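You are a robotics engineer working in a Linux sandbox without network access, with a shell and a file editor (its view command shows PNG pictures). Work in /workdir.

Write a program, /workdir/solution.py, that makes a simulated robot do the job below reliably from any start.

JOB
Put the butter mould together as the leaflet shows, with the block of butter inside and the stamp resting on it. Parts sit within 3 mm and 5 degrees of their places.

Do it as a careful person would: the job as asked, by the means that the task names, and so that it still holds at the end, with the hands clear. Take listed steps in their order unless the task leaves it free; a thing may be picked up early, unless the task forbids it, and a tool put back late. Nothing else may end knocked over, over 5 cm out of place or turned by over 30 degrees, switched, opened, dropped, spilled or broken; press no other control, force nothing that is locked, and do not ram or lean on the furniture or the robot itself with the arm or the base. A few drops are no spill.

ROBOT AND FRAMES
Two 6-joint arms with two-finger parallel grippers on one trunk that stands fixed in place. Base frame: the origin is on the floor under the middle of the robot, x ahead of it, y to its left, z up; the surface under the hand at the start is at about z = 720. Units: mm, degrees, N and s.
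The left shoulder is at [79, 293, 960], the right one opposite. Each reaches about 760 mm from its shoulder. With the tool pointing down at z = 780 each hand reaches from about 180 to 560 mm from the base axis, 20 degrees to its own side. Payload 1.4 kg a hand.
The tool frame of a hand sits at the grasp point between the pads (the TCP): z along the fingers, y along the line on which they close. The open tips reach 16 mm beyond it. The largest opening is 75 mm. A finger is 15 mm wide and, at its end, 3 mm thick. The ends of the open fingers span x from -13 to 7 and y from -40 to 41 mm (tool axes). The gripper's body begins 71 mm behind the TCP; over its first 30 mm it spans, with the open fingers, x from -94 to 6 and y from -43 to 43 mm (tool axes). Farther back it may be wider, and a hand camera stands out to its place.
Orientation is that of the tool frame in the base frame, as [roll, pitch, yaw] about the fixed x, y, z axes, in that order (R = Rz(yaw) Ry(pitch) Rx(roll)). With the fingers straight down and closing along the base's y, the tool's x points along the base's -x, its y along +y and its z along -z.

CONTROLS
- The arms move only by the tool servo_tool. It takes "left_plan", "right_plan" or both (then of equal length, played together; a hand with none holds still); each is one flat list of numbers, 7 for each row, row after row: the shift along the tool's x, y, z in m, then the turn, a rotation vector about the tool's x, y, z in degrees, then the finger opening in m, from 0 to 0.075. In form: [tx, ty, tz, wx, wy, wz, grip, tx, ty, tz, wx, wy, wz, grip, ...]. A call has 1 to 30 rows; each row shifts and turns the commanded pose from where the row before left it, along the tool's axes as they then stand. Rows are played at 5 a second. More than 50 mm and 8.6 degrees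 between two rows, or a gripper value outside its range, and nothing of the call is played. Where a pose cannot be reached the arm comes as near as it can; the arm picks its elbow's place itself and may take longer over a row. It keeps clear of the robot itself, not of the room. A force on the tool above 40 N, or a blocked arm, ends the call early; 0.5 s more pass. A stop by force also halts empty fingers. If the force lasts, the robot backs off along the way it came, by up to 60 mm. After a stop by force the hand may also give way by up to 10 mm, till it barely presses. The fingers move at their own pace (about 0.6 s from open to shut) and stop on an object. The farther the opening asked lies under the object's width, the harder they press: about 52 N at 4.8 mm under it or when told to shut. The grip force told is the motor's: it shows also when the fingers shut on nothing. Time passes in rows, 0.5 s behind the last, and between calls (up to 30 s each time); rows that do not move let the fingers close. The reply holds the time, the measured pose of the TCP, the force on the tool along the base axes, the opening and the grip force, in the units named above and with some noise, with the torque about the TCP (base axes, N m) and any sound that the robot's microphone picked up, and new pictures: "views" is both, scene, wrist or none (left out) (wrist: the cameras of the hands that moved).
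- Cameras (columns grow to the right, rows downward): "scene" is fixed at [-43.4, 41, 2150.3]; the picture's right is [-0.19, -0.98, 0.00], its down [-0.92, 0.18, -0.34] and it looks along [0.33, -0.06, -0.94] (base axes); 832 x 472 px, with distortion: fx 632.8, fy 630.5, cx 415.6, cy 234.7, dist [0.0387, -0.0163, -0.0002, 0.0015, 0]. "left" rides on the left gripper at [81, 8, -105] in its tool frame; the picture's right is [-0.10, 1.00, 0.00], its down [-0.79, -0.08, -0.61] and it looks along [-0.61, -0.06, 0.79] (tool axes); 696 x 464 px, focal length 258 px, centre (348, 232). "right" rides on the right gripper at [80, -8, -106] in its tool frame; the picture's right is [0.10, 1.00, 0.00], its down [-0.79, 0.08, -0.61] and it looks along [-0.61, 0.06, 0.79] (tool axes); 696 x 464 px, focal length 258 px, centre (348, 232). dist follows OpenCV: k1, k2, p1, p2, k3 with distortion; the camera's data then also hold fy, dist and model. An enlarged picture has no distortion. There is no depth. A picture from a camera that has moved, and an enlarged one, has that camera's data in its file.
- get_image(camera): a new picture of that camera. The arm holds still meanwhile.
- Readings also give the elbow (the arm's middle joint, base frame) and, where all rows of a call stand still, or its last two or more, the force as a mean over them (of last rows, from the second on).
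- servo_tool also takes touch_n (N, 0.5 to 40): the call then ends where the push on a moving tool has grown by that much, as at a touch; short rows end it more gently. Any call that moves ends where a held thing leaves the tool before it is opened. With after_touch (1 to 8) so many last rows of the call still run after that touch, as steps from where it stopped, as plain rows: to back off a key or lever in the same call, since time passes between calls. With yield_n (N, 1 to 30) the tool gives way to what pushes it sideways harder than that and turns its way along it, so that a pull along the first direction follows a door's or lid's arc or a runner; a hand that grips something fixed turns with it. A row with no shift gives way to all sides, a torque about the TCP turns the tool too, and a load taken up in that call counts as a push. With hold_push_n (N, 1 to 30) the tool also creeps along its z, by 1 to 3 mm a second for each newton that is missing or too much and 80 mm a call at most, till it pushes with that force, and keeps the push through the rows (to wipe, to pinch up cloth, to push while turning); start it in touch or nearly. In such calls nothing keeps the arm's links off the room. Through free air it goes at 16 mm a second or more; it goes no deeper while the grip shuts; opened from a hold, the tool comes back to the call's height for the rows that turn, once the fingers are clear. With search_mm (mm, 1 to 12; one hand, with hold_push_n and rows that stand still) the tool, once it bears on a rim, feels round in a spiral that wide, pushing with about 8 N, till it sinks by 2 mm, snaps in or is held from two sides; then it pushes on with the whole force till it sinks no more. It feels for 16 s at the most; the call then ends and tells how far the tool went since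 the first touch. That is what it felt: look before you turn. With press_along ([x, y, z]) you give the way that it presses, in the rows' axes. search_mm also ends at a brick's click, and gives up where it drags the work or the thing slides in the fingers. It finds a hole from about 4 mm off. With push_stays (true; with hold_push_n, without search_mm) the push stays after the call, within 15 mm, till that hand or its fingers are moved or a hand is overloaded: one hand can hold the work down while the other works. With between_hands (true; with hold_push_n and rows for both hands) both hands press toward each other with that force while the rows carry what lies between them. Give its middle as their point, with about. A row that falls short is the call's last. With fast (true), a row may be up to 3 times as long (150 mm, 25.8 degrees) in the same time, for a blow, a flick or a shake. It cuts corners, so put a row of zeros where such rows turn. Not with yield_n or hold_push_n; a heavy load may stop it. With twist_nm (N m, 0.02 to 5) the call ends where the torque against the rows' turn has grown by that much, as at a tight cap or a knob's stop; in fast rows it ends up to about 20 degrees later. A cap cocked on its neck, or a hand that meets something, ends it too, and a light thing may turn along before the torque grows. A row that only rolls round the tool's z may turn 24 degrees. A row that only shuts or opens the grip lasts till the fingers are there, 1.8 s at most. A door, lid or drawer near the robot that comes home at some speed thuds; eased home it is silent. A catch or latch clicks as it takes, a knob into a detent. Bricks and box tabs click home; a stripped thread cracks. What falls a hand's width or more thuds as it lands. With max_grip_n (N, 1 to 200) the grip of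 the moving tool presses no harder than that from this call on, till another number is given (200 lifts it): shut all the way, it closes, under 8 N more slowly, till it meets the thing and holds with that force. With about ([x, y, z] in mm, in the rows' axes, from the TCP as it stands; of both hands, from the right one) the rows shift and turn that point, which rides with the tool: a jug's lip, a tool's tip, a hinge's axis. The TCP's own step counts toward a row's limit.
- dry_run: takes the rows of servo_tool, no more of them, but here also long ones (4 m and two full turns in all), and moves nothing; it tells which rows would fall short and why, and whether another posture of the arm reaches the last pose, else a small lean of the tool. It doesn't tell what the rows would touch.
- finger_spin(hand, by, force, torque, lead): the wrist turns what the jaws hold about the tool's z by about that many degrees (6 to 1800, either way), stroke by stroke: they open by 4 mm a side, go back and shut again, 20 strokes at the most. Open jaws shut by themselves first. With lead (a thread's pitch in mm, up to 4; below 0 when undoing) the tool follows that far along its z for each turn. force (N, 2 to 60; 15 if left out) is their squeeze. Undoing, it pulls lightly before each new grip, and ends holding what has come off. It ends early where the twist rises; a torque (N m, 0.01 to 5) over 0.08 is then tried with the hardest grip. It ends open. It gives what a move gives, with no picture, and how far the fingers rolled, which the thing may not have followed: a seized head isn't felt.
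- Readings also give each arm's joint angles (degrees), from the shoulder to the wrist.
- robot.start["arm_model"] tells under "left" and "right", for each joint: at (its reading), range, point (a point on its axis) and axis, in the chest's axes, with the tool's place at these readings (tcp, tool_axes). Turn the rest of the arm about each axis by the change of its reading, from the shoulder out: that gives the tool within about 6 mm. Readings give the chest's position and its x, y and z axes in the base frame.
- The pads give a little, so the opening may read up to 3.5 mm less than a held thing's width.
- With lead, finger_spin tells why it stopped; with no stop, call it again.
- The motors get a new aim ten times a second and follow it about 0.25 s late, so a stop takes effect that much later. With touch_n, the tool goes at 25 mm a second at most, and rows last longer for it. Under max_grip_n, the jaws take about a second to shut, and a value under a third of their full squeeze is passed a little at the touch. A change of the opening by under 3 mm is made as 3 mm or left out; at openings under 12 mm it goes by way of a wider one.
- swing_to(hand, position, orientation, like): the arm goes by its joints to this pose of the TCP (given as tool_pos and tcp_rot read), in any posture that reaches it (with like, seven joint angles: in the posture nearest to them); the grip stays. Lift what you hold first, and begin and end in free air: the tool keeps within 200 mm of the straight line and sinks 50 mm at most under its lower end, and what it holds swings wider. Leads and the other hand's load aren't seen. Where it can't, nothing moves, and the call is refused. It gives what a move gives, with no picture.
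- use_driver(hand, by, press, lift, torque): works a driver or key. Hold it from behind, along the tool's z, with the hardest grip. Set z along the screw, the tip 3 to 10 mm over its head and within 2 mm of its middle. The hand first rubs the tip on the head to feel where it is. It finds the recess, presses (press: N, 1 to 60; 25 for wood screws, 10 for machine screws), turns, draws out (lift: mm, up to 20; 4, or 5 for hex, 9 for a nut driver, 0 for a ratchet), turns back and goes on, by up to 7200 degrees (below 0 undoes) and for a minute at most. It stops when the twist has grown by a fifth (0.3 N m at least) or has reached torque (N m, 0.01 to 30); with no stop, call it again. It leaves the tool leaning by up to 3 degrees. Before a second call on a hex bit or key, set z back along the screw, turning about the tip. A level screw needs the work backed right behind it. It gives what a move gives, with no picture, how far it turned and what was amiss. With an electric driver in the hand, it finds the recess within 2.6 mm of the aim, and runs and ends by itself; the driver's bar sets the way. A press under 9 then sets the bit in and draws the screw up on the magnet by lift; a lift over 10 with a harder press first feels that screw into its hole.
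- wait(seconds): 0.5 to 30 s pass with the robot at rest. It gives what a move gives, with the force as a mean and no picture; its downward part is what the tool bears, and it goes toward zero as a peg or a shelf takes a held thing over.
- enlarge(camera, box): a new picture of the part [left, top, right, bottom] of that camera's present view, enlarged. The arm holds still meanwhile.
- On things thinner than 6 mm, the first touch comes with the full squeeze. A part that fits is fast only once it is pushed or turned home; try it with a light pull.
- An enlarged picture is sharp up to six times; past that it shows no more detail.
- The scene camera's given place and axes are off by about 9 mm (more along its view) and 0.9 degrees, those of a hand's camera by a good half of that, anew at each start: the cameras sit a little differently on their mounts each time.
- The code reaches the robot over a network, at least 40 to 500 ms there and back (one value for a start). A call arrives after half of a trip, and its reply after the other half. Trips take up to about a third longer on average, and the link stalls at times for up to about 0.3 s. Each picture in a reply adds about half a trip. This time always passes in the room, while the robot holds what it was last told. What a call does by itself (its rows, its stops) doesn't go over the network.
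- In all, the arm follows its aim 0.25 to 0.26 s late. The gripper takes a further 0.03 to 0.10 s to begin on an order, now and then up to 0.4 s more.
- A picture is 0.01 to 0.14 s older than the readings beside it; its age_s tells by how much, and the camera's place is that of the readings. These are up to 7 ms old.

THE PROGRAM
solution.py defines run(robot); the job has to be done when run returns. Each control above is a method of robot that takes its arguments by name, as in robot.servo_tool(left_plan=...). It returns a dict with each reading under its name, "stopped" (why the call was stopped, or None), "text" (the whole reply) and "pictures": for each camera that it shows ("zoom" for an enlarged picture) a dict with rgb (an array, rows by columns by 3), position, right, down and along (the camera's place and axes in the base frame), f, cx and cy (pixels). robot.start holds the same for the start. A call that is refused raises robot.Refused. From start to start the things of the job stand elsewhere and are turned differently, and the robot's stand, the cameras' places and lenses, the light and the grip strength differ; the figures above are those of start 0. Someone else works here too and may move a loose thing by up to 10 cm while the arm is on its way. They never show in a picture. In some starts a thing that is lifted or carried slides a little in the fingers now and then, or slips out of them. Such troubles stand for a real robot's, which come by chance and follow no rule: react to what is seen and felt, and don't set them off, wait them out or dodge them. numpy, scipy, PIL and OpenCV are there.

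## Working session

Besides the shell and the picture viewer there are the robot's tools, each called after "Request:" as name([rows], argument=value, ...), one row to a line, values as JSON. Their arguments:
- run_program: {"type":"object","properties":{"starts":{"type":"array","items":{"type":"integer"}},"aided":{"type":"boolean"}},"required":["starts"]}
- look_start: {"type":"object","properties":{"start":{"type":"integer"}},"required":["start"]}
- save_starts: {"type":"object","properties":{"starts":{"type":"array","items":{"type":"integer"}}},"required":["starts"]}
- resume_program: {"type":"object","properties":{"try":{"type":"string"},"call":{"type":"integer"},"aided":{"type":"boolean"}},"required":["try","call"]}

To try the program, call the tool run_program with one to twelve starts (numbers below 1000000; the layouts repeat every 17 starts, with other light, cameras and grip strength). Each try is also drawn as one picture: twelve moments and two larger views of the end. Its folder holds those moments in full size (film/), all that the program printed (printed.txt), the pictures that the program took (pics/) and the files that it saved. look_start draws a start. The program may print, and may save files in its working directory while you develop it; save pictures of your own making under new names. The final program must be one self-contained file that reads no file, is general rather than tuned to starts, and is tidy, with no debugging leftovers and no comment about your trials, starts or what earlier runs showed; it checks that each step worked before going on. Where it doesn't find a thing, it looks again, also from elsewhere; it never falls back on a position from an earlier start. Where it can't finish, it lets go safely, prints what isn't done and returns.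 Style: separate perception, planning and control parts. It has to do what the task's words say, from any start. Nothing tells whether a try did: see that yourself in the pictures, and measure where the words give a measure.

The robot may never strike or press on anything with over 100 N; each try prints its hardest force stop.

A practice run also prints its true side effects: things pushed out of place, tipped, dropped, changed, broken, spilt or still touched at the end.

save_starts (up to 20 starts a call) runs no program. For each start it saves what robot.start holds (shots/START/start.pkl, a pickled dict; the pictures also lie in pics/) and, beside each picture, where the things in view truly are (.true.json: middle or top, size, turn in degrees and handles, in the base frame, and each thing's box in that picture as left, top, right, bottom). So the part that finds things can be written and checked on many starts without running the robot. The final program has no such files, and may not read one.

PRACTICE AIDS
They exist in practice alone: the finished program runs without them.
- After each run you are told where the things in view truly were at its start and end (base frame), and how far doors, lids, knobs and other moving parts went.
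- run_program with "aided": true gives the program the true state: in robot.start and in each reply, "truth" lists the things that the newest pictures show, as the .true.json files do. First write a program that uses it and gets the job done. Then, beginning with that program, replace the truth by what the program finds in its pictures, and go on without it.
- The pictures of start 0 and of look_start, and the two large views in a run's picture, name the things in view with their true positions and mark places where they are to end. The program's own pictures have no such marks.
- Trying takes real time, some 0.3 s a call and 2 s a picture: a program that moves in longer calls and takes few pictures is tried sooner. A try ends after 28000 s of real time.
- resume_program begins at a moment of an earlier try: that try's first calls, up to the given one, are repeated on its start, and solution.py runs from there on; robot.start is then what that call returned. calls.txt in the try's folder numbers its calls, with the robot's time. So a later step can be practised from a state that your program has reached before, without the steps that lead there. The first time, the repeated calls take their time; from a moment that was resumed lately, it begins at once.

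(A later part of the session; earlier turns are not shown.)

```bash
cd /workdir && cat src/62_plan.py src/60_routes.py
```

```text
# The ways in which one hand can hold a thing: the tool's pose on it before and after the fingers shut.
Holds = collections.namedtuple("Holds", "taken held width cost")
# A thing's move by one hand to a seat (in the base's frame) or else to a place on the table; unless held, it is shoved.
Carry = collections.namedtuple("Carry", "cost thing side taken held width seat place", defaults=[None] * 7)
NO_WAY = Carry(np.inf)
# A held part's pose, one of its points, and the force with which that is to push; pose and force in the base's frame.
Step = collections.namedtuple("Step", "place point force")


def cost_of(carry):
    return carry.cost


def cheapest(carries):
    return min(carries, key=cost_of, default=NO_WAY)


def dearer(carry, extra):
    return carry._replace(cost=carry.cost + extra)


def penalty(margin, least, ample):
    """Nothing for an ample margin, 4 for the least that will do, and no way below it."""
    return np.where(margin < least, np.inf, 4 * (np.maximum(ample - margin, 0) / (ample - least)) ** 2)


def reach_cost(linkage, tools, rise):
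    """How near its limits an arm is at some poses, and `rise` mm above them."""
    return penalty(np.minimum(*(linkage.margin(linkage.inverse(shift(z=z) @ tools)) for z in (0, rise))), 4, 24)


def is_steep(tools):
    return tools[..., 2, 2] < -0.45


def slide_path(start, end):
    return np.array([between(start, end, fraction) for fraction in np.linspace(0, 1, 7)[1:]])


def hover(tool, share=1.0):
    """The pose from which a hand comes down to a grasp, or one that is a share of the way there."""
    return shift(z=30 * share) @ tool @ shift(z=-45 * share)


def set_downs(kind):
    """The poses in which a part can be let go on the table."""
    return [*kind.rests] + [grounded(kind.shape, turn("x", angle)) for angle in (kind.sway, -kind.sway) if angle]


def release_opening(width):
    return np.minimum(width + 9, FULL_OPENING)


@functools.cache
def seat_costs(kind, index):
    """How cramped the hand is in the mould with each grasp: an array for each pose of one seat."""
    fit = kind.fit
    earlier = [(seat[0], step.shape.solid) for step in STEPS[:STEPS.index(kind)] for seat in step.fit.seats]
    others = [(seat[0], kind.shape.solid) for seat in fit.seats if seat is not fit.seats[index]]
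    mould = [(np.eye(4), BASE.shape.solid)] + earlier + others
    return [penalty(clearance(hand_balls(shift(z=fit.drop) @ seat @ kind.grasps.tools[:, 0],
                                         release_opening(kind.grasps.width)), mould), 0.5, 5) for seat in fit.seats[index]]


def entry_steps(fit, seat, signs):
    """The steps by which a part goes into a seat with the given corner first."""
    outward, steps = np.r_[signs, 1], []
    corner = outward * np.r_[fit.corner, 0]
    for place, (pitch, roll, yaw), push in fit.entry:
        lean = turn("z", yaw) @ turn("y", signs[0] * pitch) @ turn("x", -signs[1] * roll)
        steps.append(Step(seat @ shift(*corner + outward * place) @ lean @ shift(*-corner),
                          corner * (pitch > 0), seat[:3, :3] @ (outward * push)))
    return steps


def lowering_steps(fit, seat, height, last, stuck):
    """The steps that take a part from a height over its seat towards the last height; one that is stuck is rocked."""
    goal = max(height - (4 if stuck else fit.stride), last)
    press = fit.press * (1.5 if stuck else 1 if goal == last else 0.3)
    rows = [(min(height + 10, fit.rim - 4), turn("z", angle), 0) for angle in (3.5, -3.5) if stuck]
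    rows += [(goal, turn(axis, angle), press) for axis in "xy" for angle in (2, -2) if stuck] + [(goal, np.eye(4), press)]
    return [Step(shift(z=z) @ seat @ rock, np.zeros(3), (0, 0, -force)) for z, rock, force in rows]


class Planner:
    """Chooses what to carry next, how to hold it and where to put it. It moves nothing."""

    LIFT = 26.0                 # how far a thing is lifted straight up
    DETOUR = 9.0                # the cost of an extra carry
    RAKE = 30.0                 # how far the fingers are open to shove a part
    HANDY = shift(400)          # the middle of where the hands work best
    HOPELESS = 30.0             # the cost put on a part that has no way into the mould yet

    def __init__(self, world):
        self.world, self.failed, self.homes = world, [], {}

    def _obstacles(self, without):
        return [TABLE_SOLID, TRUNK_SOLID] + self.world.solids(without)

    # Holding

    def discourage(self, carry):
        """Makes grasps like one that has failed less likely to be chosen again."""
        self.failed.append(carry)

    @staticmethod
    def _room_cost(tools, openings, solids):
        """How cramped an open hand is at some poses, and over them."""
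        costs = penalty(clearance(hand_balls(tools, openings), solids, 6.0), 1, 6)
        free = np.isfinite(costs)
        costs[free] += penalty(clearance(hand_balls(hover(tools[free]), openings[free]), solids, 24.0), 10, 24)
        return costs

    def _takes(self, thing, mover=None, place=None, without=()):
        """The holds of each hand on a thing: where it lies, or with `mover` (itself or its rack) put at a place."""
        grasps, moving = thing.kind.grasps, [mover] + self.world.borne_by(mover) if mover else []
        change = place @ inverse(mover.pose) if mover else np.eye(4)
        solids = self._obstacles(moving + list(without)) + [(change @ one.pose, one.shape.solid) for one in moving]
        choices = grasps.tools[:, :1] if mover is thing else grasps.tools
        tools = change @ thing.pose @ choices
        reach = {side: reach_cost(hand.linkage, tools, self.LIFT) for side, hand in self.world.hands.items()}
        costs = np.add.outer(grasps.cost, ROLL_COSTS[:tools.shape[1]])
        usable = np.nonzero(np.isfinite(np.minimum(*reach.values())))
        costs[usable] += self._room_cost(tools[usable], np.minimum(grasps.width[usable[0]] + thing.kind.play, FULL_OPENING), solids)
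        takes = {}
        for side in reach:
            total = costs + reach[side]
            for carry in self.failed:
                if carry.thing is thing and carry.side == side:
                    total += 2 * np.exp(-3 * ((choices - carry.taken)[..., :3, :3] ** 2).sum(axis=(2, 3)))
            takes[side] = Holds(choices[np.arange(len(total)), total.argmin(axis=1)], choices[:, 0], grasps.width, total.min(axis=1))
        return takes

    def lift(self, part):
        """How far a part has to rise to be clear of whatever it lies in."""
        rises = self.LIFT + np.arange(0, 70, 5)
        balls = placed_balls(shift(z=rises) @ part.pose, part.shape.balls)
        above = clearance(balls, self._obstacles([part]), 6.0)
        return rises[above.argmax()]

    @staticmethod
    def _present_hold(thing):
        hand, tool = thing.parent, inverse(thing.link.value)[None]
        return {hand.name: Holds(tool, tool, np.array([hand.width]), np.zeros(1))}

    def _deliver(self, thing, takes, place, rise, cramped, obstacles, room):
        """The best of some holds for bringing a thing down to a pose from `rise` mm above it."""
        carries = []
        for side, holds in takes.items():
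            usable = np.flatnonzero(np.isfinite(holds.cost + cramped) & is_steep(place @ holds.held))
            costs = (holds.cost + cramped)[usable]
            costs = costs + reach_cost(self.world.hands[side].linkage, place @ holds.held[usable], rise)
            order = np.argsort(costs)[:min(12, np.isfinite(costs).sum())]
            balls = hand_balls(place @ holds.held[usable[order]], release_opening(holds.width[usable[order]]))
            costs = costs[order] + penalty(clearance(balls, obstacles, room[1]), *room)
            carries += [Carry(cost, thing, side, holds.taken[i], holds.held[i], holds.width[i])
                        for cost, i in zip(costs, usable[order])]
        return cheapest(carries)

    # Into the mould

    def _to_mould(self, part, takes, seats, base_place):
        fit = part.kind.fit
        obstacles = self._obstacles([part] + self.world.family(self.world.base))
        return cheapest(self._deliver(part, takes, base_place @ shift(z=fit.drop) @ seat, fit.rim + 6 - fit.drop,
                                      cramped, obstacles, (6.0, 22.0))._replace(seat=seat)
                        for index in seats for seat, cramped in zip(fit.seats[index], seat_costs(part.kind, index)))

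    def _straight_in(self, parts):
        """The best first carry of some like parts into the mould, with a thought for the one that then remains."""
        seats, base, options = self.world.open_seats(parts[0].kind), self.world.base.pose, []
        for first in parts:
            takes = self._takes(first)
            later = [(part, self._takes(part, without=[first])) for part in parts if part is not first]
            for seat in seats:
                carry = self._to_mould(first, takes, [seat], base)
                rest = sum(min(self._to_mould(*pair, set(seats) - {seat}, base).cost, self.HOPELESS) for pair in later)
                options.append((carry.cost + 0.9 * rest, carry))
        return min(options, key=lambda option: option[0])[1]

    def entries(self, part, seat):
        """The ways into a seat for a part as it is held: pairs of a cost and the steps; the best first."""
        hand, fit, grip, ways = part.parent, part.kind.fit, inverse(part.link.value), []
        for signs in itertools.product((1, -1), repeat=2):
            steps = entry_steps(fit, seat, signs)
            tools = self.world.base.pose @ np.array([step.place for step in steps] + [shift(z=fit.drop) @ seat]) @ grip
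            room = clearance(hand_balls(tools, hand.width), self._obstacles([part])).min()
            margin = hand.linkage.margin(hand.linkage.inverse(tools)).min()
            lever = np.linalg.norm((steps[0].point - grip[:3, 3])[:2])
            ways.append((penalty(margin, -3, 20) + penalty(room, -3, 4) + lever / 60, steps))
        return sorted((way for way in ways if np.isfinite(way[0])), key=lambda way: way[0])

    def release_height(self, part, seat):
        """How far above its seat a held part has to be let go, for the fingers to have room to open."""
        heights = part.kind.fit.drop * np.linspace(0.8, 1.4, 25)
        tools = self.world.base.pose @ shift(z=heights) @ seat @ inverse(part.link.value)
        return heights[clearance(hand_balls(tools, release_opening(part.parent.width)), self._obstacles([part]), 2.5).argmax()]

    # Onto the table

    def _on_table(self, thing, places):
        """Which of some places keep a thing on the known part of the table."""
        edges = ConvexHull(self.world.ground[:, :2]).equations
        return (apply(places, 0.8 * thing.shape.corners)[..., :2] @ edges[:, :2].T + edges[:, 2]).max(axis=(1, 2)) < 0

    def _free_places(self, thing, places):
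        """Those of some places where a thing, with what stands in it, has room on the table."""
        members = [(np.eye(4), thing.shape)] + [(one.link.value, one.shape) for one in self.world.borne_by(thing)]
        balls = np.vstack([placed_balls(place, shape.balls) for place, shape in members])
        solids, places = self.world.solids([thing] + self.world.borne_by(thing)), places[self._on_table(thing, places)]
        if thing.kind.fit:
            return places[clearance(placed_balls(places, balls), solids, 25.0) > 20][:500]
        least = min(8, clearance(placed_balls(thing.pose, balls), solids) - 2)
        places = places[clearance(placed_balls(places, balls), solids, 15.0) > least + 4][:400]
        paths = (slide_path(thing.pose, place) for place in places)
        return [path[-1] for path in paths if clearance(placed_balls(path, balls), solids, 10.0).min() > least]

    def _places_round(self, place, spread, count=1500):
        x, y, yaw = self.world.rng.normal(size=(3, count)) * np.c_[list(spread)]
        return shift(place[0, 3] + x, place[1, 3] + y, TABLE) @ turn("z", heading(place) + yaw)

    def _resting_places(self, rests):
        places = self._places_round(self.HANDY, (110, 200, 180), 6000)
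        return places @ np.array(rests)[self.world.rng.integers(-len(rests), len(rests), len(places)).clip(0)]

    def _to_table(self, thing, takes, place):
        obstacles = self._obstacles([thing] + self.world.borne_by(thing))
        carry = self._deliver(thing, takes, place, self.LIFT, 0.0, obstacles, (1.0, 8.0))
        effort = offset(place, thing.pose) @ ((1 / 300, 0) if thing.kind.fit else (1 / 50, 1 / 30))
        return dearer(carry._replace(place=place), effort)

    def _slide(self, thing, outlook, home=None):
        """The best slide of a thing along the table, given the cost of what would follow from each place."""
        places = self._places_round(thing.pose, (65, 65, 25)) if home is None else self._places_round(home, (12, 12, 5), 80)
        takes, best = self._takes(thing), NO_WAY
        for carry in sorted((self._to_table(thing, takes, place) for place in self._free_places(thing, places)), key=cost_of):
            if carry.cost < best.cost:
                best = cheapest([best, dearer(carry, outlook(carry.place))])
        return best

    def _outlooks(self, part, places):
        """What a part's way into the mould would cost from each of some places, by way of the others if need be."""
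        seats, takes = self.world.open_seats(part.kind), [self._takes(part, part, place) for place in places]
        costs = np.array([self._to_mould(part, each, seats, self.world.base.pose).cost for each in takes])
        taking = np.array([[holds.cost for holds in each.values()] for each in takes])
        leaving = np.where(is_steep(places[:, None, None] @ part.kind.grasps.tools[:, 0]), taking, np.inf)
        for _ in range(3):
            in_hand = self.DETOUR + (leaving + costs[:, None, None]).min(axis=0)
            costs = np.minimum(costs, (taking + in_hand).min(axis=(1, 2)))
        return np.minimum(costs, 3 * self.HOPELESS)

    def _regrasp(self, part, takes, rests):
        """A carry to a place on the table from which a part can be taken anew."""
        places = self._free_places(part, self._resting_places(rests))
        if not len(places) or not any(np.isfinite(holds.cost).any() for holds in takes.values()):
            return NO_WAY
        return cheapest(dearer(self._to_table(part, takes, place), outlook)
                        for place, outlook in zip(places, self._outlooks(part, places)))

    def _shoves(self, part, count=30000):
        """Random pushes that meet a part: the tool's pose behind it, the moves along the way, and a first cost."""
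        middle, bottom = apply(part.pose, part.shape.middle), part.corners[:, 2].min()
        way, twist, pitch, back, length, height = self.world.rng.uniform(
            (0, -180, -55, 5, 30, bottom + 3), (360, 180, 55, 100, 170, middle[2] + 3), (count, 6)).T
        tools = (shift(*middle[:2], height) @ turn("z", way) @ shift(-back) @ turn("z", twist) @ DOWN @ turn("y", pitch)
                 @ shift(z=-FINGER[0, 0]))
        moves = turn("z", way) @ shift(np.multiply.outer(np.linspace(0, 1, 8), length)) @ turn("z", -way)
        before, after = (clearance(hand_balls(move @ tools, self.RAKE), [part.solid], 15.0)
                         for move in (np.eye(4), turn("z", way) @ shift(18) @ turn("z", -way)))
        picks = np.flatnonzero((before > 4) & (after < -1) & self._on_table(part, moves[-1] @ part.pose))
        costs = (self._room_cost(tools[picks], np.full(len(picks), self.RAKE), self._obstacles([]))
                 + 4 * np.sin(np.radians(twist[picks])) ** 2 + length[picks] / 60)
        return [(tools[i], moves[:, i], cost) for i, cost in zip(picks, costs) if np.isfinite(cost)]

    def _shove(self, part):
        """A push with the fingertips that brings a part which no hand can take to where it has room."""
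        others, carries = self.world.solids([part]) + [TRUNK_SOLID], []
        for tool, moves, cost in self._shoves(part):
            tools, places = moves @ tool, moves @ part.pose
            gaps = clearance(placed_balls(places, part.shape.balls), others, 2.0)
            cost += (penalty(clearance(hand_balls(tools, self.RAKE), others, 8.0).min(), 1, 8)
                     + 2 * penalty(gaps.min() - gaps[0], -7, 0) + self._awkwardness(part, places[-1]))
            carries += [Carry(cost + reach_cost(hand.linkage, tools, self.LIFT).max(), part, side, inverse(part.pose) @ tool,
                              width=self.RAKE, place=places[-1]) for side, hand in self.world.hands.items()]
        return cheapest(carries)

    def _awkwardness(self, part, place):
        """How hemmed in and how far off a part would lie once it has sunk down from a place."""
        room = clearance(placed_balls(lying_pose(part.kind, place), part.shape.balls), self.world.solids([part]), 30.0)
        return (30 - room) / 3 + np.linalg.norm(place[:2, 3] - self.HANDY[:2, 3]) / 30

    # What comes next

    def _base_slide(self):
        """A slide of the empty base to where the hands can work on it much better, if there is one."""
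        base, parts = self.world.base, [part for kind in STEPS for part in self.world.all(kind)]
        takes = {part: {side: holds._replace(cost=np.minimum(holds.cost, self.DETOUR + 4 + part.kind.grasps.cost))
                        for side, holds in self._takes(part).items()} for part in parts}

        def outlook(place):
            return sum(min(self.HOPELESS, *(self._to_mould(part, takes[part], [seat], place).cost for part in self.world.all(kind)))
                       for kind in STEPS for seat in range(len(kind.fit.seats)))

        as_it_is = outlook(base.pose)
        slide = self._slide(base, outlook) if as_it_is > 2 * self.DETOUR else NO_WAY
        return slide if slide.cost + self.DETOUR < as_it_is else None

    def _after_sliding(self, part, place):
        """What a part's carry into the mould would cost with its rack at a place."""
        seats = self.world.open_seats(part.kind)
        return self._to_mould(part, self._takes(part, part.root, place), seats, self.world.base.pose).cost

    def _towards_mould(self, parts):
        """A carry into the mould; where that is hard, a slide of the part's rack, a new start from the table or a shove."""
        direct, detours = self._straight_in(parts), []
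        if direct.cost < self.DETOUR + 2:
            return direct
        for part in parts:
            detours.append(self._regrasp(part, self._takes(part), set_downs(part.kind)))
            if part.root.kind in RACKS:
                detours.append(self._slide(part.root, functools.partial(self._after_sliding, part)))
        detour = cheapest(detours)
        if not np.isfinite(min(direct.cost, detour.cost)):
            detour = cheapest(map(self._shove, parts))
        if direct.cost <= detour.cost + self.DETOUR / 2:
            return direct
        for thing in self.world.known_near(detour.thing) if detour.held is None else [detour.thing]:
            if thing.kind in RACKS:
                self.homes.setdefault(thing, thing.pose)
        return detour

    def _homeward(self):
        """A slide that puts a rack back where it stood, if one is off its place."""
        for rack, home in self.homes.items():
            if (offset(rack.pose, home) > (30, 18)).any():
                return self._slide(rack, lambda place: offset(place, home) @ (1 / 3, 1 / 2), home)
        return None

    def next_carry(self):
        """The next carry towards the finished job; None when nothing is left to do."""
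        parts = self.world.loose_parts()
        if not parts:
            return self._homeward()
        slide = None if self.world.borne_by(self.world.base) else self._base_slide()
        return slide or self._towards_mould([part for part in parts if part.kind is parts[0].kind])

    def onward(self, part, may_seat):
        """Where to take a part that is still in a hand: to a seat if it may and can go there, else to the table."""
        seats = [seat for index in self.world.open_seats(part.kind) for seat in part.kind.fit.seats[index]]
        ways = [Carry(cost, part, part.parent.name, seat=seat) for seat in seats for cost, _ in self.entries(part, seat)]
        if ways and may_seat:
            return cheapest(ways)
        hold = self._present_hold(part)
        askew = self._regrasp(part, hold, [grounded(part.shape, DOWN @ part.link.value)])
        return cheapest([self._regrasp(part, hold, set_downs(part.kind)), dearer(askew, 4 * self.HOPELESS)])
# ----------------------------------------------------------------------------
# Planning
# ----------------------------------------------------------------------------

# An idle arm waits at its post, from where its camera watches the work. From the lookouts it searches.
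POST = np.array([-33.5, 6, 97.5, 78, 65, -31.5])
LOOKOUTS = np.array([(10, 15, 92, 70, 90, 0), (45, 15, 92, 70, 90, 0), (25, 40, 55, 60, 90, 0), (-15, 15, 92, 70, 90, 0.0)])


def other(side):
    return "left" if side == "right" else "right"


class Router:
    """Finds ways for an arm through the room. It works in true joint angles and moves nothing."""

    def __init__(self, world):
        self.world = world

    def within_reach(self, side, tools, spare=2.0):
        """The joint angles for some tool poses, or the nearest that the arm can take."""
        linkage = self.world.hands[side].linkage
        return np.clip(linkage.inverse(tools, spare), linkage.LOW, linkage.HIGH)

    def _balls(self, side, tools):
        """Balls that fill a hand and its load."""
        hand = self.world.hands[side]
        loads = [placed_balls(tools @ load.link.value, load.shape.balls) for load in self.world.borne_by(hand)]
        return np.concatenate([hand_balls(tools, hand.width)] + loads, axis=-2)

    def gaps(self, side, joints):
        """The room round an arm and its load in some postures."""
        hand = self.world.hands[side]
        *links, _, tools = hand.linkage.frames(joints)
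        balls = self._balls(side, tools)
        whole = np.concatenate([balls] + [placed_balls(*pair) for pair in zip(links, LINK_BALLS)], axis=-2)
        return np.min([clearance(balls, [TRUNK_SOLID]), clearance(whole, self.world.hands[other(side)].solids(), 85) - 25,
                       clearance(whole, [TABLE_SOLID] + self.world.solids(self.world.borne_by(hand)))], axis=0)

    def _is_clear(self, side, path, distance):
        """Whether a path keeps a distance; it may begin and end close to things."""
        joints = np.vstack([np.linspace(a, b, 2 + int(np.abs(b - a).max() / 2)) for a, b in zip(path, path[1:])])
        gaps, points = self.gaps(side, joints), self.world.hands[side].linkage.forward(joints)[:, :3, 3]
        needed = [gaps[end] - 2 + 0.25 * np.linalg.norm(points - points[end], axis=1) for end in (0, -1)]
        return bool((gaps >= np.minimum(np.minimum(*needed), distance)).all())

    def route(self, side, goal):
        """Joint targets that lead to `goal` over everything on the table, or None."""
        hand, rng = self.world.hands[side], self.world.rng
        if self.gaps(side, goal) < 2:
            return None
        ends = hand.linkage.forward([hand.joints, goal])
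        balls = self._balls(side, ends)
        lowest = (balls[..., 2] - balls[..., 3]).min(axis=1) - TABLE
        detours = [list(self.within_reach(side, shift(z=np.maximum(height - lowest, 0)) @ ends, 8.0))
                   for height in (90, 115, 145, 190, 250)]
        for _ in range(40):
            first, last = detours[rng.integers(1, 5)]
            middle = (first + last) / 2 + rng.normal(size=6) * (10, 15, 20, 20, 20, 10)
            detours.append([first, np.clip(middle, hand.linkage.LOW + 3, hand.linkage.HIGH - 3), last])
        return next((vias + [goal] for distance in (25, 10) for vias in detours
                     if self._is_clear(side, [hand.joints] + vias + [goal], distance)), None)
```

```bash
cd /workdir && cat src/26_parts.py src/25_room.py src/24_hand.py
```

```text
# Each material's colours from full light to deep shade, where the table looks like TABLE_COLOUR, and their scatter.
Material = collections.namedtuple("Material", "shades scatter")
TABLE_COLOUR = (160, 134, 104)
TABLE_TOP = Material(((185, 157, 124), TABLE_COLOUR, (120, 97, 70)), 3.5)
PALE_WOOD = Material(((265, 220, 165), (225, 182, 132), (180, 138, 85), (110, 78, 36)), 6)
RACK_WOOD = Material(((205, 165, 116), (159, 124, 80), (106, 76, 34), (70, 45, 10)), 5)
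ORANGE_WOOD = Material(((230, 170, 116), (160, 102, 42), (115, 68, 15), (80, 44, 5)), 7)
DARK_WOOD = Material(((135, 100, 86), (105, 66, 40), (81, 45, 12), (52, 27, 4)), 7)
RED = Material(((220, 100, 90), (150, 55, 42), (80, 16, 4)), 14)
YELLOW = Material(((278, 258, 180), (235, 215, 130), (200, 180, 80), (150, 124, 44)), 10)
WHITE = Material(((290, 285, 272), (225, 215, 200), (175, 167, 155)), 7)
BROWN_INK = Material(((200, 150, 90), (140, 80, 35), (100, 35, 20)), 14)
MATERIALS = (TABLE_TOP, PALE_WOOD, RACK_WOOD, ORANGE_WOOD, DARK_WOOD, RED, YELLOW, WHITE, BROWN_INK)

Grasps = collections.namedtuple("Grasps", "tools width cost")
PITCHES = range(-60, 61, 10)
ROLL_SHARES = np.array([0, -0.5, 0.5, -1, 1])
ROLL_COSTS = 1.5 * ROLL_SHARES ** 2


def pinches(spots, roll=0.0, rest=np.eye(4)):
    """Tool poses in a part's frame, for spots (x, y, z, yaw, width, cost) where the pads meet it as it lies at `rest`.

    A pitch leans the hand within the pads' plane. Each grasp has a row of rolls, which lean it across; the part follows
    the pads as they shut, so it is always held as by the first of the row.
    """
    rows = np.array([spot + way for spot in spots for way in itertools.product((0, 180), PITCHES)], float)
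    x, y, z, yaw, width, cost, flip, pitch = rows.T
    upright, lean = inverse(rest) @ shift(x, y, z) @ turn("z", yaw + flip) @ DOWN, turn("y", pitch) @ shift(*-PAD)
    return Grasps(upright[:, None] @ turn("x", roll * ROLL_SHARES if roll else [0]) @ lean[:, None], width, cost + (pitch / 30) ** 2)


def slanted(grasps):
    """Makes each roll a grasp of its own, for a thing that stays flat on the table under a light grip."""
    return Grasps(grasps.tools.reshape(-1, 1, 4, 4), np.repeat(grasps.width, len(ROLL_SHARES)),
                  np.add.outer(grasps.cost, ROLL_COSTS).ravel())


def joined(*sets):
    return Grasps(*map(np.concatenate, zip(*sets)))


@dataclasses.dataclass(eq=False)
class Fit:
    """How a part goes into the mould. Poses are in the base's frame."""

    seats: tuple                # its places; each lists the poses that are as good as one another
    slack: tuple                # how loosely it sits there (mm, degrees)
    rim: float                  # how far above its seat it first meets the mould
    corner: tuple               # the corner of its underside that goes in first
    entry: tuple                # rows of that corner's offset, the part's pitch, roll and yaw, and the corner's push (N);
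                                # offsets and pushes count outward and upward
    press: float = 4.0          # the force that presses it home
    stride: float = 26.0        # how far it is lowered between two looks
    drop: float = 0.0           # about how far above the seat the fingers have to let go of it


@dataclasses.dataclass(eq=False)
class Kind:
    """A sort of thing. Its frame lies in the middle of its underside, with x along its length."""

    name: str
    shape: Shape
    material: Material
    grasps: Grasps = None
    fit: Fit = None
    rests: tuple = (np.eye(4),)     # the ways in which it can lie on the table
    sway: float = 0.0               # how far it may lean across as it is let go, and still sink upright
    play: float = 24.0              # how much wider than the part the fingers open to take it
    force: float = 200.0            # the most that they may squeeze it
    soft: bool = False              # whether it gives in the grip
    hold: tuple = (1, 0.3, 1, 0.4, 1, 0.4)      # how loosely it sits between the pads (mm, degrees)
    twins: tuple = ()               # the axes and angles of turns after which it looks almost the same
    reversible: bool = False        # whether it is the same upside down
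    marks: tuple = ()               # another material, and the boxes where it shows


def frame_boxes(outer, inner, heights):
    """Four walls round a rectangular opening."""
    return ([box(outer[0], (sign * inner[1] / 2, sign * outer[1] / 2), heights) for sign in (1, -1)]
            + [box((sign * inner[0] / 2, sign * outer[0] / 2), outer[1], heights) for sign in (1, -1)])


def rack_shape(length, width, spacing, gap):
    rails = [box(length, (centre + sign * gap, centre + sign * (gap + 7)), (0, 24))
             for centre in (spacing, -spacing) for sign in (1, -1)]
    return Shape([box(length, width, (0, RACK_FLOOR))] + rails)


def both_ways(seat):
    return seat, seat @ turn("z", 180)


def on_side(width, height):
    return tuple(shift(0, -sign * height / 2, width / 2) @ turn("x", -sign * 90) for sign in (1, -1))


def on_end(length, height):
    return tuple(shift(-sign * height / 2, 0, length / 2) @ turn("y", sign * 90) for sign in (1, -1))


RACK_FLOOR, SLOT_FLOOR, BASE_TOP = 8.0, 12.0, 22.0
STAMP_ON_SIDE = both_ways(shift(0, -20, 27.7) @ turn("x", -105))

BASE = Kind(
    "base",
    Shape([box(230, 140, (0, SLOT_FLOOR)), box(230, 54, (0, BASE_TOP))] + frame_boxes((230, 140), (161, 80), (0, BASE_TOP))),
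    PALE_WOOD,
    pinches([(x, y, 25, 0, width, (x / 50) ** 2 + abs(y) / 30) for x in (-60, -30, 0, 30, 60)
             for y, width in ((0, 54), (55, 30), (-55, 30))]),
    play=9.0)
SIDE_BOARD = Kind(
    "side board",
    Shape([box(131.6, (-1, 6), (0, 70)), box(93, 12, (0, 70))]
          + [box((sign * 57.5, sign * end), 12, (0, height)) for sign in (1, -1) for end, height in ((65.8, 70), (80, 54))]),
    ORANGE_WOOD,
    joined(pinches([(sign * x, 0, z, 0, 12, (x / 45) ** 2) for x, z in ((20, 55), (36, 55), (55, 55), (68, 44))
                    for sign in (1, -1)] + [(0, 0, 55, 0, 12, 0)], 6),
           *(pinches([(x, 0, z, 0, 70, abs(x) / 80 + (z - 11) / 4) for x in (-48, 0, 48) for z in (11, 16)], 10, rest)
             for rest in on_side(12, 70))),
    Fit(seats=tuple((turn("z", yaw) @ shift(0, 33.5, SLOT_FLOOR),) for yaw in (0, 180)),
        slack=(0.35, 0.35, 0.15, 1.0, 0.1, 0.15), rim=10.0, corner=(80, 6),
        entry=(((-6, -3.5, 6), (4, 11, 0), (0, 0, 0)),
               ((-6, 0, 5.5), (4, 11, 0), (0, 3, -1.2)),
               ((-5, 0, 2), (4, 3, 0), (0, 1.5, -3)),
               ((0, 0, 1), (4, 0, 0), (3.5, 0, -1.5)),
               ((0, 0, 0), (0, 0, 0), (0, 0, -5)))),
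    rests=(np.eye(4), *on_side(12, 70), *on_end(160, 54)), twins=(("x", 180), ("y", 180), ("z", 180)))
END_BOARD = Kind(
    "end board",
    Shape([box(64, 10, (0, 60))], spacing=3.0),
    DARK_WOOD,
    joined(pinches([(x, 0, z, 0, 10, (x / 12) ** 2 + (z - 46) / 8) for x in (-8, -4, 0, 4, 8) for z in (46, 53)], 6),
           *(pinches([(0, 0, z, yaw, width, (z - 10) / 4) for yaw, width in ((90, 64), (0, 60)) for z in (10, 15.5)], 10, rest)
             for rest in on_side(10, 60))),
    Fit(seats=tuple(both_ways(shift(x, 0, BASE_TOP) @ turn("z", 90)) for x in (52, -52)),
        slack=(0.5, 0.5, 0.15, 0.4, 0.2, 0.4), rim=60.0, corner=(32, 5),
        entry=(((-1.3, -3, 56), (8, 12, 0), (0, 0, 0)),
               ((0, 0, 56), (8, 12, 0), (0, 2.5, -1.2)),
               ((0.5, 0, 55), (8, 3, 0), (0, 1.2, -1.5)),
               ((1, 0, 53), (4, 0, 0), (0, 0, -1)),
               ((1, 0, 53), (1, 0, 3), (0, 0, -1)),
               ((1, 0, 53), (1, 0, -3), (0, 0, -1)),
               ((-1, 0, 50), (0, 0, 3), (0, 0, -1)),
               ((0, 0, 48), (0, 0, 0), (0, 0, -1)))),
    rests=(np.eye(4), *on_side(10, 60), *on_end(64, 60)), twins=(("y", 90),), reversible=True)
HOOP = Kind(
    "hoop",
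    Shape(frame_boxes((158, 104), (134.5, 80.5), (0, 16))),
    RED,
    pinches([(x, y, z, 90, 11.75, (y / 12) ** 2 + (z - 14) / 4) for x in (73.1, -73.1) for y in (-8, 0, 8) for z in (14, 17)]
            + [(x, y, 14, 0, 11.75, abs(x) / 40) for x in (-40, 0, 40) for y in (46.1, -46.1)], 14),
    Fit(seats=(both_ways(shift(z=SLOT_FLOOR + 54)),), slack=(1.0, 0.7, 0.2, 0.2, 0.2, 0.4), rim=16.0, corner=(67.25, 40.25),
        entry=(((3, 3.5, 11), (2, 5, 0), (0, 0, 0)),
               ((-1, -0.5, 10), (2, 5, 0), (-2, -2.5, -0.7)),
               ((-1, -0.5, 8), (1, 3, 1.2), (-1, -2, -2)),
               ((-1, -0.5, 8), (1, 3, -1.2), (-1, -2, -2)),
               ((0, 0, 2), (0, 0, 0), (0, 0, -3)))),
    play=18.0, reversible=True)
BUTTER = Kind(
    "butter",
    Shape([box(88, 50, (0, 46))], radius=3.0, spacing=3.0),
    YELLOW,
    joined(pinches([(0, 0, 45, 0, 50, 0)]),
           *(pinches([(0, 0, 35, 0, 46, 1)], rest=rest) for rest in on_side(50, 46)),
           *(pinches([(0, 0, 70, 0, 50, 2), (0, 0, 70, 90, 46, 2)], rest=rest) for rest in on_end(88, 46))),
    Fit(seats=(both_ways(shift(z=BASE_TOP)),), slack=(1.8, 1.5, 0.5, 0.5, 0.5, 1.5), rim=60.0, corner=(0, 0),
        entry=(((0, 0, 58), (0, 0, 0), (0, 0, 0)),
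               ((0, 0, 51), (0, 0, 0), (0, 0, 0))), press=0.0, stride=12.0, drop=28.0),
    rests=(np.eye(4), *on_side(50, 46), *on_end(88, 46)), play=25.0, soft=True,
    hold=(1.2, 0.3, 1.2, 0.5, 3, 0.5), twins=(("x", 90),), reversible=True)
STAMP = Kind(
    "stamp",
    Shape([box(91, 52, (0, 10))], bulk=[box(24, 24, (10, 58)), box(16, 30, (10, 58)), box(30, 16, (10, 58))], spacing=3.0),
    PALE_WOOD,
    joined(pinches([(0, 0, 48, yaw, 30, 0) for yaw in range(0, 180, 15)]),
           *(pinches([(*apply(rest, (0, 0, 46)), 90, 30, 1)], rest=rest) for rest in STAMP_ON_SIDE)),
    Fit(seats=(both_ways(shift(z=BASE_TOP + 46)),), slack=(1.0, 1.0, 0.8, 0.6, 0.6, 1.0), rim=14.0, corner=(45.5, 26),
        entry=(((-2, -2, 10), (3, 5, 0), (0, 0, 0)),
               ((1, 1, 9), (3, 5, 0), (1.5, 1.5, -0.5)),
               ((0.5, 0.5, 6), (0, 0, 0), (0.5, 0.5, -0.5)),
               ((0, 0, 1), (0, 0, 0), (0, 0, -0.5))), press=1.5),
    rests=(np.eye(4), *STAMP_ON_SIDE), sway=25.0, play=28.0, hold=(1, 0.3, 1, 0.4, 1, 1),
    marks=(DARK_WOOD, [box(20, 20, (26, 56))]))
LONG_RACK = Kind("long rack", rack_shape(130, 124, 40, 7), RACK_WOOD,
                 slanted(pinches([(x, y, 23.5, 0, 28, (x / 50) ** 2) for x in (-45, -22, 0, 22, 45) for y in (40, -40)], 9)),
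                 play=20.0, force=15.0)
SHORT_RACK = Kind("short rack", rack_shape(80, 104, 30, 6), RACK_WOOD,
                  slanted(pinches([(x, y, 23.5, 0, 26, (x / 30) ** 2) for x in (-22, 0, 22) for y in (30, -30)], 9)),
                  play=20.0, force=15.0)
SLAB = Kind("slab", Shape([box(140, 100, (0, 10))]), WHITE)
LEAFLET = Kind("leaflet", Shape([box(420, (0, 2), (0, 305))], bulk=[box(400, (4, 110), (80, 140))], spacing=8.0), WHITE,
               rests=(turn("x", -30),),
               marks=(BROWN_INK, [box((x - 24, x + 24), (0, 1), (z - 12, z + 12))
                                  for x, z in ((-151, 192), (-51, 202), (50, 78), (152, 66))]))

RACKS = {LONG_RACK: (SIDE_BOARD, 40), SHORT_RACK: (END_BOARD, 30)}
STEPS = (SIDE_BOARD, END_BOARD, HOOP, BUTTER, STAMP)
TABLE_SOLID = (np.eye(4), np.array([box(4000, 4000, (0, TABLE))]))
TRUNK_SOLID = (np.eye(4), np.array([box((-250, 160), 870, (0, 855)), box((-250, 80), 330, (0, 1500)),
                                    box((-20, 120), (240, 360), (0, 1010)), box((-20, 120), (-360, -240), (0, 1010))]))


def placed_balls(frames, balls):
    centres = apply(frames, balls[..., :3])
    return np.concatenate([centres, np.broadcast_to(balls[..., 3:], centres.shape[:-1] + (1,))], axis=-1)


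def hand_balls(tools, openings):
    apart = np.multiply.outer(np.multiply.outer(openings, HAND_BALL_SIDES / 2), (0, 1, 0, 0))
    return placed_balls(tools, HAND_BALLS + apart)


def clearance(balls, solids, enough=60.0):
    """For each set of balls, the gap to the nearest solid. A solid is a pose and its boxes."""
    flat = balls.reshape(-1, 4)
    gaps = np.full(len(flat), enough)
    for frame, boxes in solids:
        local = apply(inverse(frame), flat[:, :3])
        beyond = np.maximum(boxes[:, 0].min(axis=0) - local, local - boxes[:, 1].max(axis=0)).max(axis=1)
        near = np.flatnonzero(beyond - flat[:, 3] < gaps)
        gaps[near] = np.minimum(gaps[near], box_distance(boxes, local[near]) - flat[near, 3])
    return gaps.reshape(balls.shape[:-1]).min(axis=-1, initial=enough)
TABLE = 720.0
FULL_OPENING = 75.0
DOWN = pose(np.diag([-1.0, 1.0, -1.0]))
PAD = np.array([-3.0, 0.0, 6.0])

# A finger in the tool's frame, from its tip back: z, the x of its back edge, and its thickness.
FINGER = np.array([(16, -4.8, 2.5), (11, -9.4, 3.5), (6, -14.0, 4.4), (0, -18.9, 5.5), (-8, -23.9, 6.8),
                   (-14, -27.7, 8.7), (-20, -31.6, 11.3), (-30, -41, 15.5), (-40, -56, 19.7), (-50, -72, 26),
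                   (-60, -95, 32)])
FINGER_FRONT = 6.0
HAND_BODY = [box((-95, 7), 96, (-90, -60)), box((-74, -14), 60, (-200, -90))]
HAND_CAMERA = [box((-14, 78), 24, (-122, -106)), box((74, 102), 42, (-128, -100))]
ARM_LINKS = [box(84, 76, (-40, 300)), box(84, 76, (-40, 288)), box((-100, 36), 68, (-30, 106))]


def finger_boxes(opening):
    return [box((back, FINGER_FRONT + 1), (sign * opening / 2, sign * (opening / 2 + thickness + 0.5)), (low, high + 0.5))
            for sign in (1, -1) for (high, _, _), (low, back, thickness) in zip(FINGER, FINGER[1:])]


FINGER_BALLS = np.array([(x, sign * thickness / 2, min(z, 16 - thickness / 2), thickness / 2)
                         for sign in (1, -1) for z, back, thickness in FINGER
                         for x in np.linspace(back + thickness / 2, FINGER_FRONT - thickness / 2, 4)])
HAND_BALLS = np.vstack([FINGER_BALLS, fill_with_balls(HAND_BODY + HAND_CAMERA) + (0, 0, 0, 3)])
HAND_BALL_SIDES = np.r_[np.sign(FINGER_BALLS[:, 1]), np.zeros(len(HAND_BALLS) - len(FINGER_BALLS))]
LINK_BALLS = [fill_with_balls([link]) + (0, 0, 0, 6) for link in ARM_LINKS]


class FingerOutline:
    """The outline of the two fingers as their own camera sees it; it serves as a Shape."""

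    radius = 0.0

    def __init__(self, opening):
        back = [(x, 0, z) for z, x, _ in FINGER[:7]]
        front = [(FINGER_FRONT, 0, FINGER[0, 0])] + [(FINGER_FRONT, thickness, z) for z, _, thickness in FINGER[:9]]
        pieces = np.array([pair for line in (back, front) for pair in zip(line, line[1:])]) + (0, opening / 2, 0)
        pieces = np.vstack([pieces, pieces * (1, -1, 1)])
        self.edge = np.repeat(np.arange(len(pieces)), 3)
        self.along = (pieces[:, 1] - pieces[:, 0])[self.edge]
        self.points = pieces[self.edge, 0] + self.along * np.tile((0.2, 0.5, 0.8), len(pieces))[:, None]
        self.face_a = self.face_b = np.zeros_like(self.points)

    def edges_from(self, eye):
        return np.arange(len(self.points)), self.points, np.ones(len(self.points), bool)
```

```bash
cd /workdir && cat dev/harness.py dev/drops.py; cat dev/span.sh dev/brief.sh dev/resume.sh
```

```text
import pickle,time,os,traceback
np.set_printoptions(precision=1,suppress=True,linewidth=200)
LOG=open('log.txt','w',buffering=1); COUNT=[0]; CALLS=[0]; STATE={'t':0,'truth':{}}
def log(*a): print('[%d %.0fs]'%(CALLS[0],STATE['t']),*a,file=LOG)
NAMES={'base':'butter mould base','side board':'grooved side board','end board':'dark end board','hoop':'mould hoop','butter':'block of cold butter','stamp':'butter stamp','slab':'butter slab','long rack':'long board rack','short rack':'short board rack'}
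SHORT={'base':'B','side board':'S','end board':'E','hoop':'H','butter':'Bu','stamp':'St','slab':'Sl','long rack':'LR','short rack':'SR','leaflet':'Lf'}
class Spy:
    def __init__(s,r): s._r=r; s.start=r.start; s.Refused=r.Refused
    def __getattr__(s,n):
        f=getattr(s._r,n)
        def g(**k):
            if CALLS[0]>=globals().get('MAXCALLS',700): raise Enough()
            CALLS[0]+=1; out=f(**k); STATE['t']=out.get('time_s',STATE['t'])
            if out.get('truth'): new={t['name'] for t in out['truth']}; STATE['truth']=list(out['truth'])+[t for t in STATE['truth'] if t['name'] not in new]
            if out.get('stopped') or any('out of reach' in x for x in out): log('STOP',n,out.get('stopped'),[(x,out[x]) for x in out if 'reach' in x])
            snd=[(x,out[x]) for x in out if 'sound' in x or 'heard' in x or 'micro' in x]
            if snd: log('SOUND',snd)
            return out
        return g
def truth_error(w,th):
    T=[t for t in STATE['truth'] if t['name']==NAMES.get(th.name)]; B=[t for t in STATE['truth'] if t['name']==NAMES['base']]
    if not T: return ''
    mid=lambda x:apply(x.pose,(x.shape.corners.min(0)+x.shape.corners.max(0))/2)
    c=mid(th); t=min(T,key=lambda t:np.linalg.norm(c-t['centre'])); e=c-t['centre']
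    if B and th is not w.base and not w.base.lost and np.linalg.norm(c-mid(w.base))<170: return '<%.0f,%.0f,%.0f>'%tuple(e-(mid(w.base)-B[0]['centre']))
    return '(%.0f,%.0f,%.0f)'%tuple(e)
def overlay(world,view,bodies,text):
    im=np.clip(view.image,0,255).astype(np.uint8)[...,::-1].copy(); bodies=[b for b in bodies if not b.root.lost]
    if bodies:
        for u in EdgeSamples(world.belief,view,bodies,world.occluders(view.camera)).pixel: cv2.circle(im,tuple(np.int32(u*16)),12,(255,255,0),-1,cv2.LINE_AA,4)
    cv2.rectangle(im,(0,0),(8*len(text),18),(0,0,0),-1); cv2.putText(im,text,(4,14),0,0.45,(255,255,255),1)
    cv2.imwrite('ov_%03d.jpg'%COUNT[0],im,[cv2.IMWRITE_JPEG_QUALITY,80])
def wrap(cls,name,before=None,after=None):
    f=getattr(cls,name)
    def g(self,*a,**k):
        if before: before(self,*a,**k)
        try: r=f(self,*a,**k)
        except Mishap as e:
            if not getattr(e,'logged',0): e.logged=1; log('MISHAP',e,'in',name)
            raise
        if after: after(self,r,*a,**k)
        return r
    setattr(cls,name,g)
import io,zlib,base64
def known_objects():
    table={}
    for n,v in list(globals().items()):
        if isinstance(v,type) and v.__module__==World.__module__ or n in('Carry','Holds'): table['c:'+n]=v
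        if isinstance(v,Kind):
            table['k:'+v.name]=v; table['s:'+v.name]=v.shape
            if v.fit:
                for i,seat in enumerate(v.fit.seats):
                    for j,p in enumerate(seat): table['p:%s:%d:%d'%(v.name,i,j)]=p
    return table
def dumps(obj,keep=None):
    ids={id(v):k for k,v in known_objects().items()}
    class P(pickle.Pickler):
        def persistent_id(s,o):
            if isinstance(o,Spy): return 'robot'
            if isinstance(o,np.ndarray) and o.ndim==3 and o.size>200000:
                return ('img',cv2.imencode('.png',np.clip(o+.5,0,255).astype(np.uint8))[1].tobytes()) if any(o is k for k in (keep if isinstance(keep,list) else [keep])) else 'none'
            return ids.get(id(o))
    b=io.BytesIO(); P(b,4).dump(obj); return zlib.compress(b.getvalue(),1)
def loads(data,robot=None):
    table=dict(known_objects(),robot=robot,none=None)
    class U(pickle.Unpickler):
        def persistent_load(s,k): return cv2.imdecode(np.frombuffer(k[1],np.uint8),1).astype(np.float32) if isinstance(k,tuple) else table[k]
    return U(io.BytesIO(zlib.decompress(data))).load()
DUMPS=[0]
def before_fit(self,view,bodies): STATE['before']=self.belief.save()
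def after_fit(self,sup,view,bodies):
    if globals().get('DUMPALL') or DUMPS[0]<30 and any(v is not None and v<0.68 and (b.seat is None or v<0.5) for b,v in sup.items()):
        DUMPS[0]+=1; now=self.belief.save(); self.belief.restore(STATE['before'])
        open('fit_%03d.pkl'%(COUNT[0]+1),'wb').write(dumps((self,view,bodies,STATE['truth']),view.image)); self.belief.restore(now)
    COUNT[0]+=1; s=' '.join('%s=%s'%(SHORT[b.name],'-' if v is None else '%.2f'%v) for b,v in sup.items())
    overlay(self,view,bodies,f'{COUNT[0]} {view.camera} {s}')
    log('   look',COUNT[0],view.camera[0],s,' '.join(SHORT[b.name]+truth_error(self,b) for b in (bodies[:1]+bodies[1:][-1:]) if truth_error(self,b)))
wrap(World,'fit',before=before_fit,after=after_fit)
wrap(World,'find',after=lambda s,r,th,*a:log(' find',th.name,r,th.pose[:3,3] if r else '','%.0f tilt %.0f'%(heading(th.pose),tilt(th.pose)) if r else '',truth_error(s,th) if r else ''))
def after_survey(self,pics):
    for p in pics: COUNT[0]+=1; overlay(self,p.view,self.known(),f'{COUNT[0]} survey {p.view.camera}')
    log(' survey',COUNT[0],'lost',[t.name for t in self.lost()])
wrap(World,'survey',after=after_survey)
wrap(World,'_check_grooves',before=lambda s,v,b:STATE.update(votes=b.groove_votes,ev=groove_evidence(v,b.pose,s.occluders(v.camera,[b]))),after=lambda s,r,v,b:b.seat is None and log('     grooves',v.camera[0],s.things.index(b),'%.1f %+.1f'%(STATE['votes'],STATE['ev'])))
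wrap(World,'calibrate',after=lambda s,r,v:log('calibrate',v.camera,r))
def show(c):
    if c is None or c.thing is None: return str(c and 'NO WAY')
    return '%s %s cost %.1f %s %s'%(c.thing.name,c.side,c.cost,'' if c.taken is None else to_twist(c.taken@DOWN),'SEAT %s'%c.seat[:2,3] if c.seat is not None else '%s %s %s %s'%('SHOVE' if c.held is None else 'TABLE',c.place[:2,3],offset(c.place,c.thing.pose),'xyz'[np.abs(c.place[2,:3]).argmax()]))
wrap(Planner,'next_carry',after=lambda s,r:log('=== PLAN',show(r)))
wrap(Planner,'onward',after=lambda s,r,*a,**k:log('=== ONWARD',show(r)))
wrap(Skills,'take',after=lambda s,r,c:log(' taken, width',s.held_width,'N',s.arms[c.side].squeeze,'in hand',to_twist(c.held@c.thing.link.value)))
def rel(s,r,side,part,seat): log('  REL',to_twist(inverse(seat)@inverse(s.world.base.pose)@part.pose),'base',s.world.base.pose[:2,3],'%.1f'%heading(s.world.base.pose))
wrap(Skills,'_see_mould',after=rel)
for n in ('_land','_feel_along','let_go','_check_seated','rise','deliver'): wrap(Skills,n,before=lambda s,*a,n=n,**k:log(' >',n))
wrap(Skills,'_push_home',after=lambda s,r,*a:log(' > push_home',r))
wrap(Skills,'_check_seated',after=lambda s,r,p,*a:log(' SEATED',p.name))
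wrap(Skills,'travel'); wrap(Job,'_advance',before=lambda s:open('state_%03d.pkl'%CALLS[0],'wb').write(dumps((s,CALLS[0],COUNT[0]))))
MOVES=[]
def before_follow(s,path,speed=30.0,free=True,**k): MOVES.append(dict(side=s.side,path=np.array(path),speed=speed,free=free,q0=s.joints.copy(),aim0=s.aim.copy(),droop=s.drag.state.T.ravel().copy(),dir0=s.direction.copy()))
def after_follow(s,r,*a,**k): MOVES[-1].update(call=CALLS[0],q=s.joints.copy(),aim=s.aim.copy(),dir=s.direction.copy(),done=r,force=s.reply[s.side+'_contact_force'],torque=s.reply[s.side+'_ft_torque'],width=s.width,by=[f.name for f in traceback.extract_stack() if f.name not in('g','_follow','after_follow')][-2:])
wrap(Arm,'follow',before=before_follow,after=after_follow)
def before_find(self,thing,pictures,*a):
    STATE['trials']=[]
    if thing.handled and len(pictures)>1 and STATE.setdefault('finds',0)<14:
        STATE['finds']+=1; open('find_%03d.pkl'%CALLS[0],'wb').write(dumps((self,thing,[p.view for p in pictures],STATE['truth']),[p.view.image for p in pictures]))
wrap(World,'find',before=before_find,after=lambda s,r,th,*a:th.handled and log('     ratings',' '.join(STATE['trials'])))
wrap(World,'_try_place',after=lambda s,r,th,src,pl,fr,p:STATE['trials'].append('%s%s%.0f'%('T' if fr[3]==2 else '',src.view.camera[0],100*r)))
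class Enough(BaseException): pass
_run=run
def run(robot):
    t=time.time()
    try:
        if 'RESUME' in globals():
            job,CALLS[0],COUNT[0]=loads(base64.b64decode(RESUME),Spy(robot)); job.mishaps.clear(); job.run()
        else: _run(Spy(robot))
    except Enough: print('ENOUGH')
    except Exception: log(traceback.format_exc()); print('CRASH',traceback.format_exc()[-600:])
    try:
        B=[t for t in STATE['truth'] if t['name']==NAMES['base']][0]; F=inverse(shift(*B['centre'][:2])@turn('z',B['yaw']))
        log('FINAL',*['%s%s%.0f'%(SHORT[k],apply(F,t['centre']),(t['yaw']-B['yaw']+90)%360-90) for k in ('side board','end board','hoop','butter','stamp') for t in STATE['truth'] if t['name']==NAMES[k]])
    except Exception: pass
    pickle.dump(MOVES,open('moves.pkl','wb')); log('END real %.0f s cpu %.0f s'%(time.time()-t,time.process_time()))
# Practice only: opens the fingers during some carries, to exercise the recovery.
DROP={'rng':None,'done':set(),'arm':False}
def before_travel(s,side,goal):
    part=s.world.held()
    if DROP['rng'] is None: DROP['rng']=np.random.default_rng(int(abs(s.world.robot.start['pictures']['scene']['position'][0])*10)+globals().get('DROPSEED',0))
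    if part is not None and part.kind.fit and part.parent.name==side and id(part) not in DROP['done']:
        DROP['done'].add(id(part))
        if DROP['rng'].random()<DROPS.get(part.name,0): DROP['arm']=True
wrap(Skills,'travel',before=before_travel)
_play=Arm._play
def play(s,aims,**k):
    if not DROP['arm'] or len(aims)<8: return _play(s,aims,**k)
    DROP['arm']=False; n=3+int((len(aims)-3)*DROP['rng'].random()**1.4); log('TEST DROP at row',n,'of',len(aims))
    _play(s,aims[:n]); s.opening=min(s.width+9,75); _play(s,(aims[n:n+2]+aims[-1:])[:2]); s.opening=0; _play(s,[s.aim]*8)
    return True
Arm._play=play
#!/bin/bash
# span.sh rundir from to
awk -v a=$2 -v b=$3 '{n=substr($1,2)+0} n>=a && n<=b' $1/log.txt | cut -c1-${4:-135}
#!/bin/bash
# brief log: plans, mishaps, results
grep -E "===|MISHAP|SEATED|STOP|SOUND|taken|push_home False|survey|END|FINAL|TEST|Error" $1/log.txt | cut -c1-170
#!/bin/bash
# dev/resume.sh runs/NNN/state_XXX.pkl [extra files]
f=$1; shift
echo "RESUME='$(base64 -w0 $f)'" > /tmp/resume_data.py
python3 /workdir/dev/build.py dev/harness.py /tmp/resume_data.py "$@"
```

```bash
cd /workdir && for s in 41 45 47; do echo "== $s"; cat runs/037_start$s/printed.txt | cut -c1-200 | head -30; done; sh dev/brief.sh runs/037_start41 | head -60
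```

```text
== 41
Trouble: the side board lies otherwise than thought
Trouble: the side board left the fingers
Trouble: the left arm has no free way
Trouble: row 21 steps farther than a row can; nothing moved
Trouble: row 21 steps farther than a row can; nothing moved
Trouble: row 21 steps farther than a row can; nothing moved
Not in place: side board, side board, end board, end board, hoop, butter, stamp
== 45
Trouble: the side board left the fingers
Trouble: the fingers did not get down to the side board
Trouble: the side board lies otherwise than thought
Trouble: the side board is not where it was
Trouble: the left arm has no free way
Trouble: the end board left the fingers
Trouble: the butter left the fingers
Trouble: row 1 steps farther than a row can; nothing moved
Trouble: the stamp left the fingers
Trouble: the stamp left the fingers
The mould is put together.
== 47
Trouble: the side board left the fingers
Trouble: the side board left the fingers
Trouble: the side board lies otherwise than thought
Trouble: the right arm has no free way
Trouble: the side board lies otherwise than thought
Trouble: row 22 steps farther than a row can; nothing moved
Trouble: row 21 steps farther than a row can; nothing moved
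Trouble: row 20 steps farther than a row can; nothing moved
Trouble: row 22 steps farther than a row can; nothing moved
Trouble: row 20 steps farther than a row can; nothing moved
Trouble: the end board left the fingers
Trouble: the stamp left the fingers
Trouble: the stamp is nowhere to be seen
Trouble: the stamp is nowhere to be seen
The mould is put together.
[19 7s]  survey 21 lost []
[19 7s] === PLAN base left cost 10.7 [-3.  0. 31.  0.  0.  0.] TABLE [448.5  18.5] [56.   2.5] z
[29 60s]  taken, width 53.8 N 51.1 in hand [ 0.8  0.  -0.3  0.  -0.3  0. ]
[34 69s] === PLAN side board left cost 0.7 [-3.   0.3 61.  -3.   0.   0. ] SEAT [ 0.  33.5]
[37 76s] MISHAP the side board lies otherwise than thought in take
[38 78s] === PLAN side board left cost 0.7 [-3.  -0.3 61.   3.   0.   0. ] SEAT [ 0.  33.5]
[51 101s]  taken, width 11.5 N 51.6 in hand [-2.  -0.4  0.2 -0.5  0.1  0.1]
[51 101s] TEST DROP at row 7 of 28
[54 106s] MISHAP the side board left the fingers in travel
[63 115s]  survey 48 lost []
[63 115s] === PLAN side board left cost 8.6 [  -0.4   16.7   34.4   28.1 -114.6 -105. ] TABLE [464.8 202.3] [ 86.  131.3] x
[77 175s]  taken, width 69.7 N 51.3 in hand [ 0.9  0.4 -0.3  0.2 -0.1  0.2]
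[85 190s] === PLAN side board left cost 1.6 [-41.6   0.   58.7   0.  -30.    0. ] SEAT [ 0.  33.5]
[86 214s] MISHAP the left arm has no free way in travel
[87 219s] === PLAN side board left cost 3.6 [-41.6   0.   58.7   0.  -30.    0. ] SEAT [ 0.  33.5]
[89 242s] === PLAN side board left cost 3.6 [-41.6   0.   58.7   0.  -30.    0. ] SEAT [ 0.  33.5]
[91 267s] === PLAN side board left cost 3.6 [-41.6   0.   58.7   0.  -30.    0. ] SEAT [ 0.  33.5]
[94 295s] FINAL S[-238.2 -236.1  763. ]83 S[ -21.2 -208.1  800. ]84 E[ -70.7 -295.   758. ]93 E[ -66.9 -354.1  758. ]93 H[-91.5 333.  728. ]-33 Bu[-57.1 189.8 743. ]161 S
[94 295s] END real 565 s cpu 169 s
```

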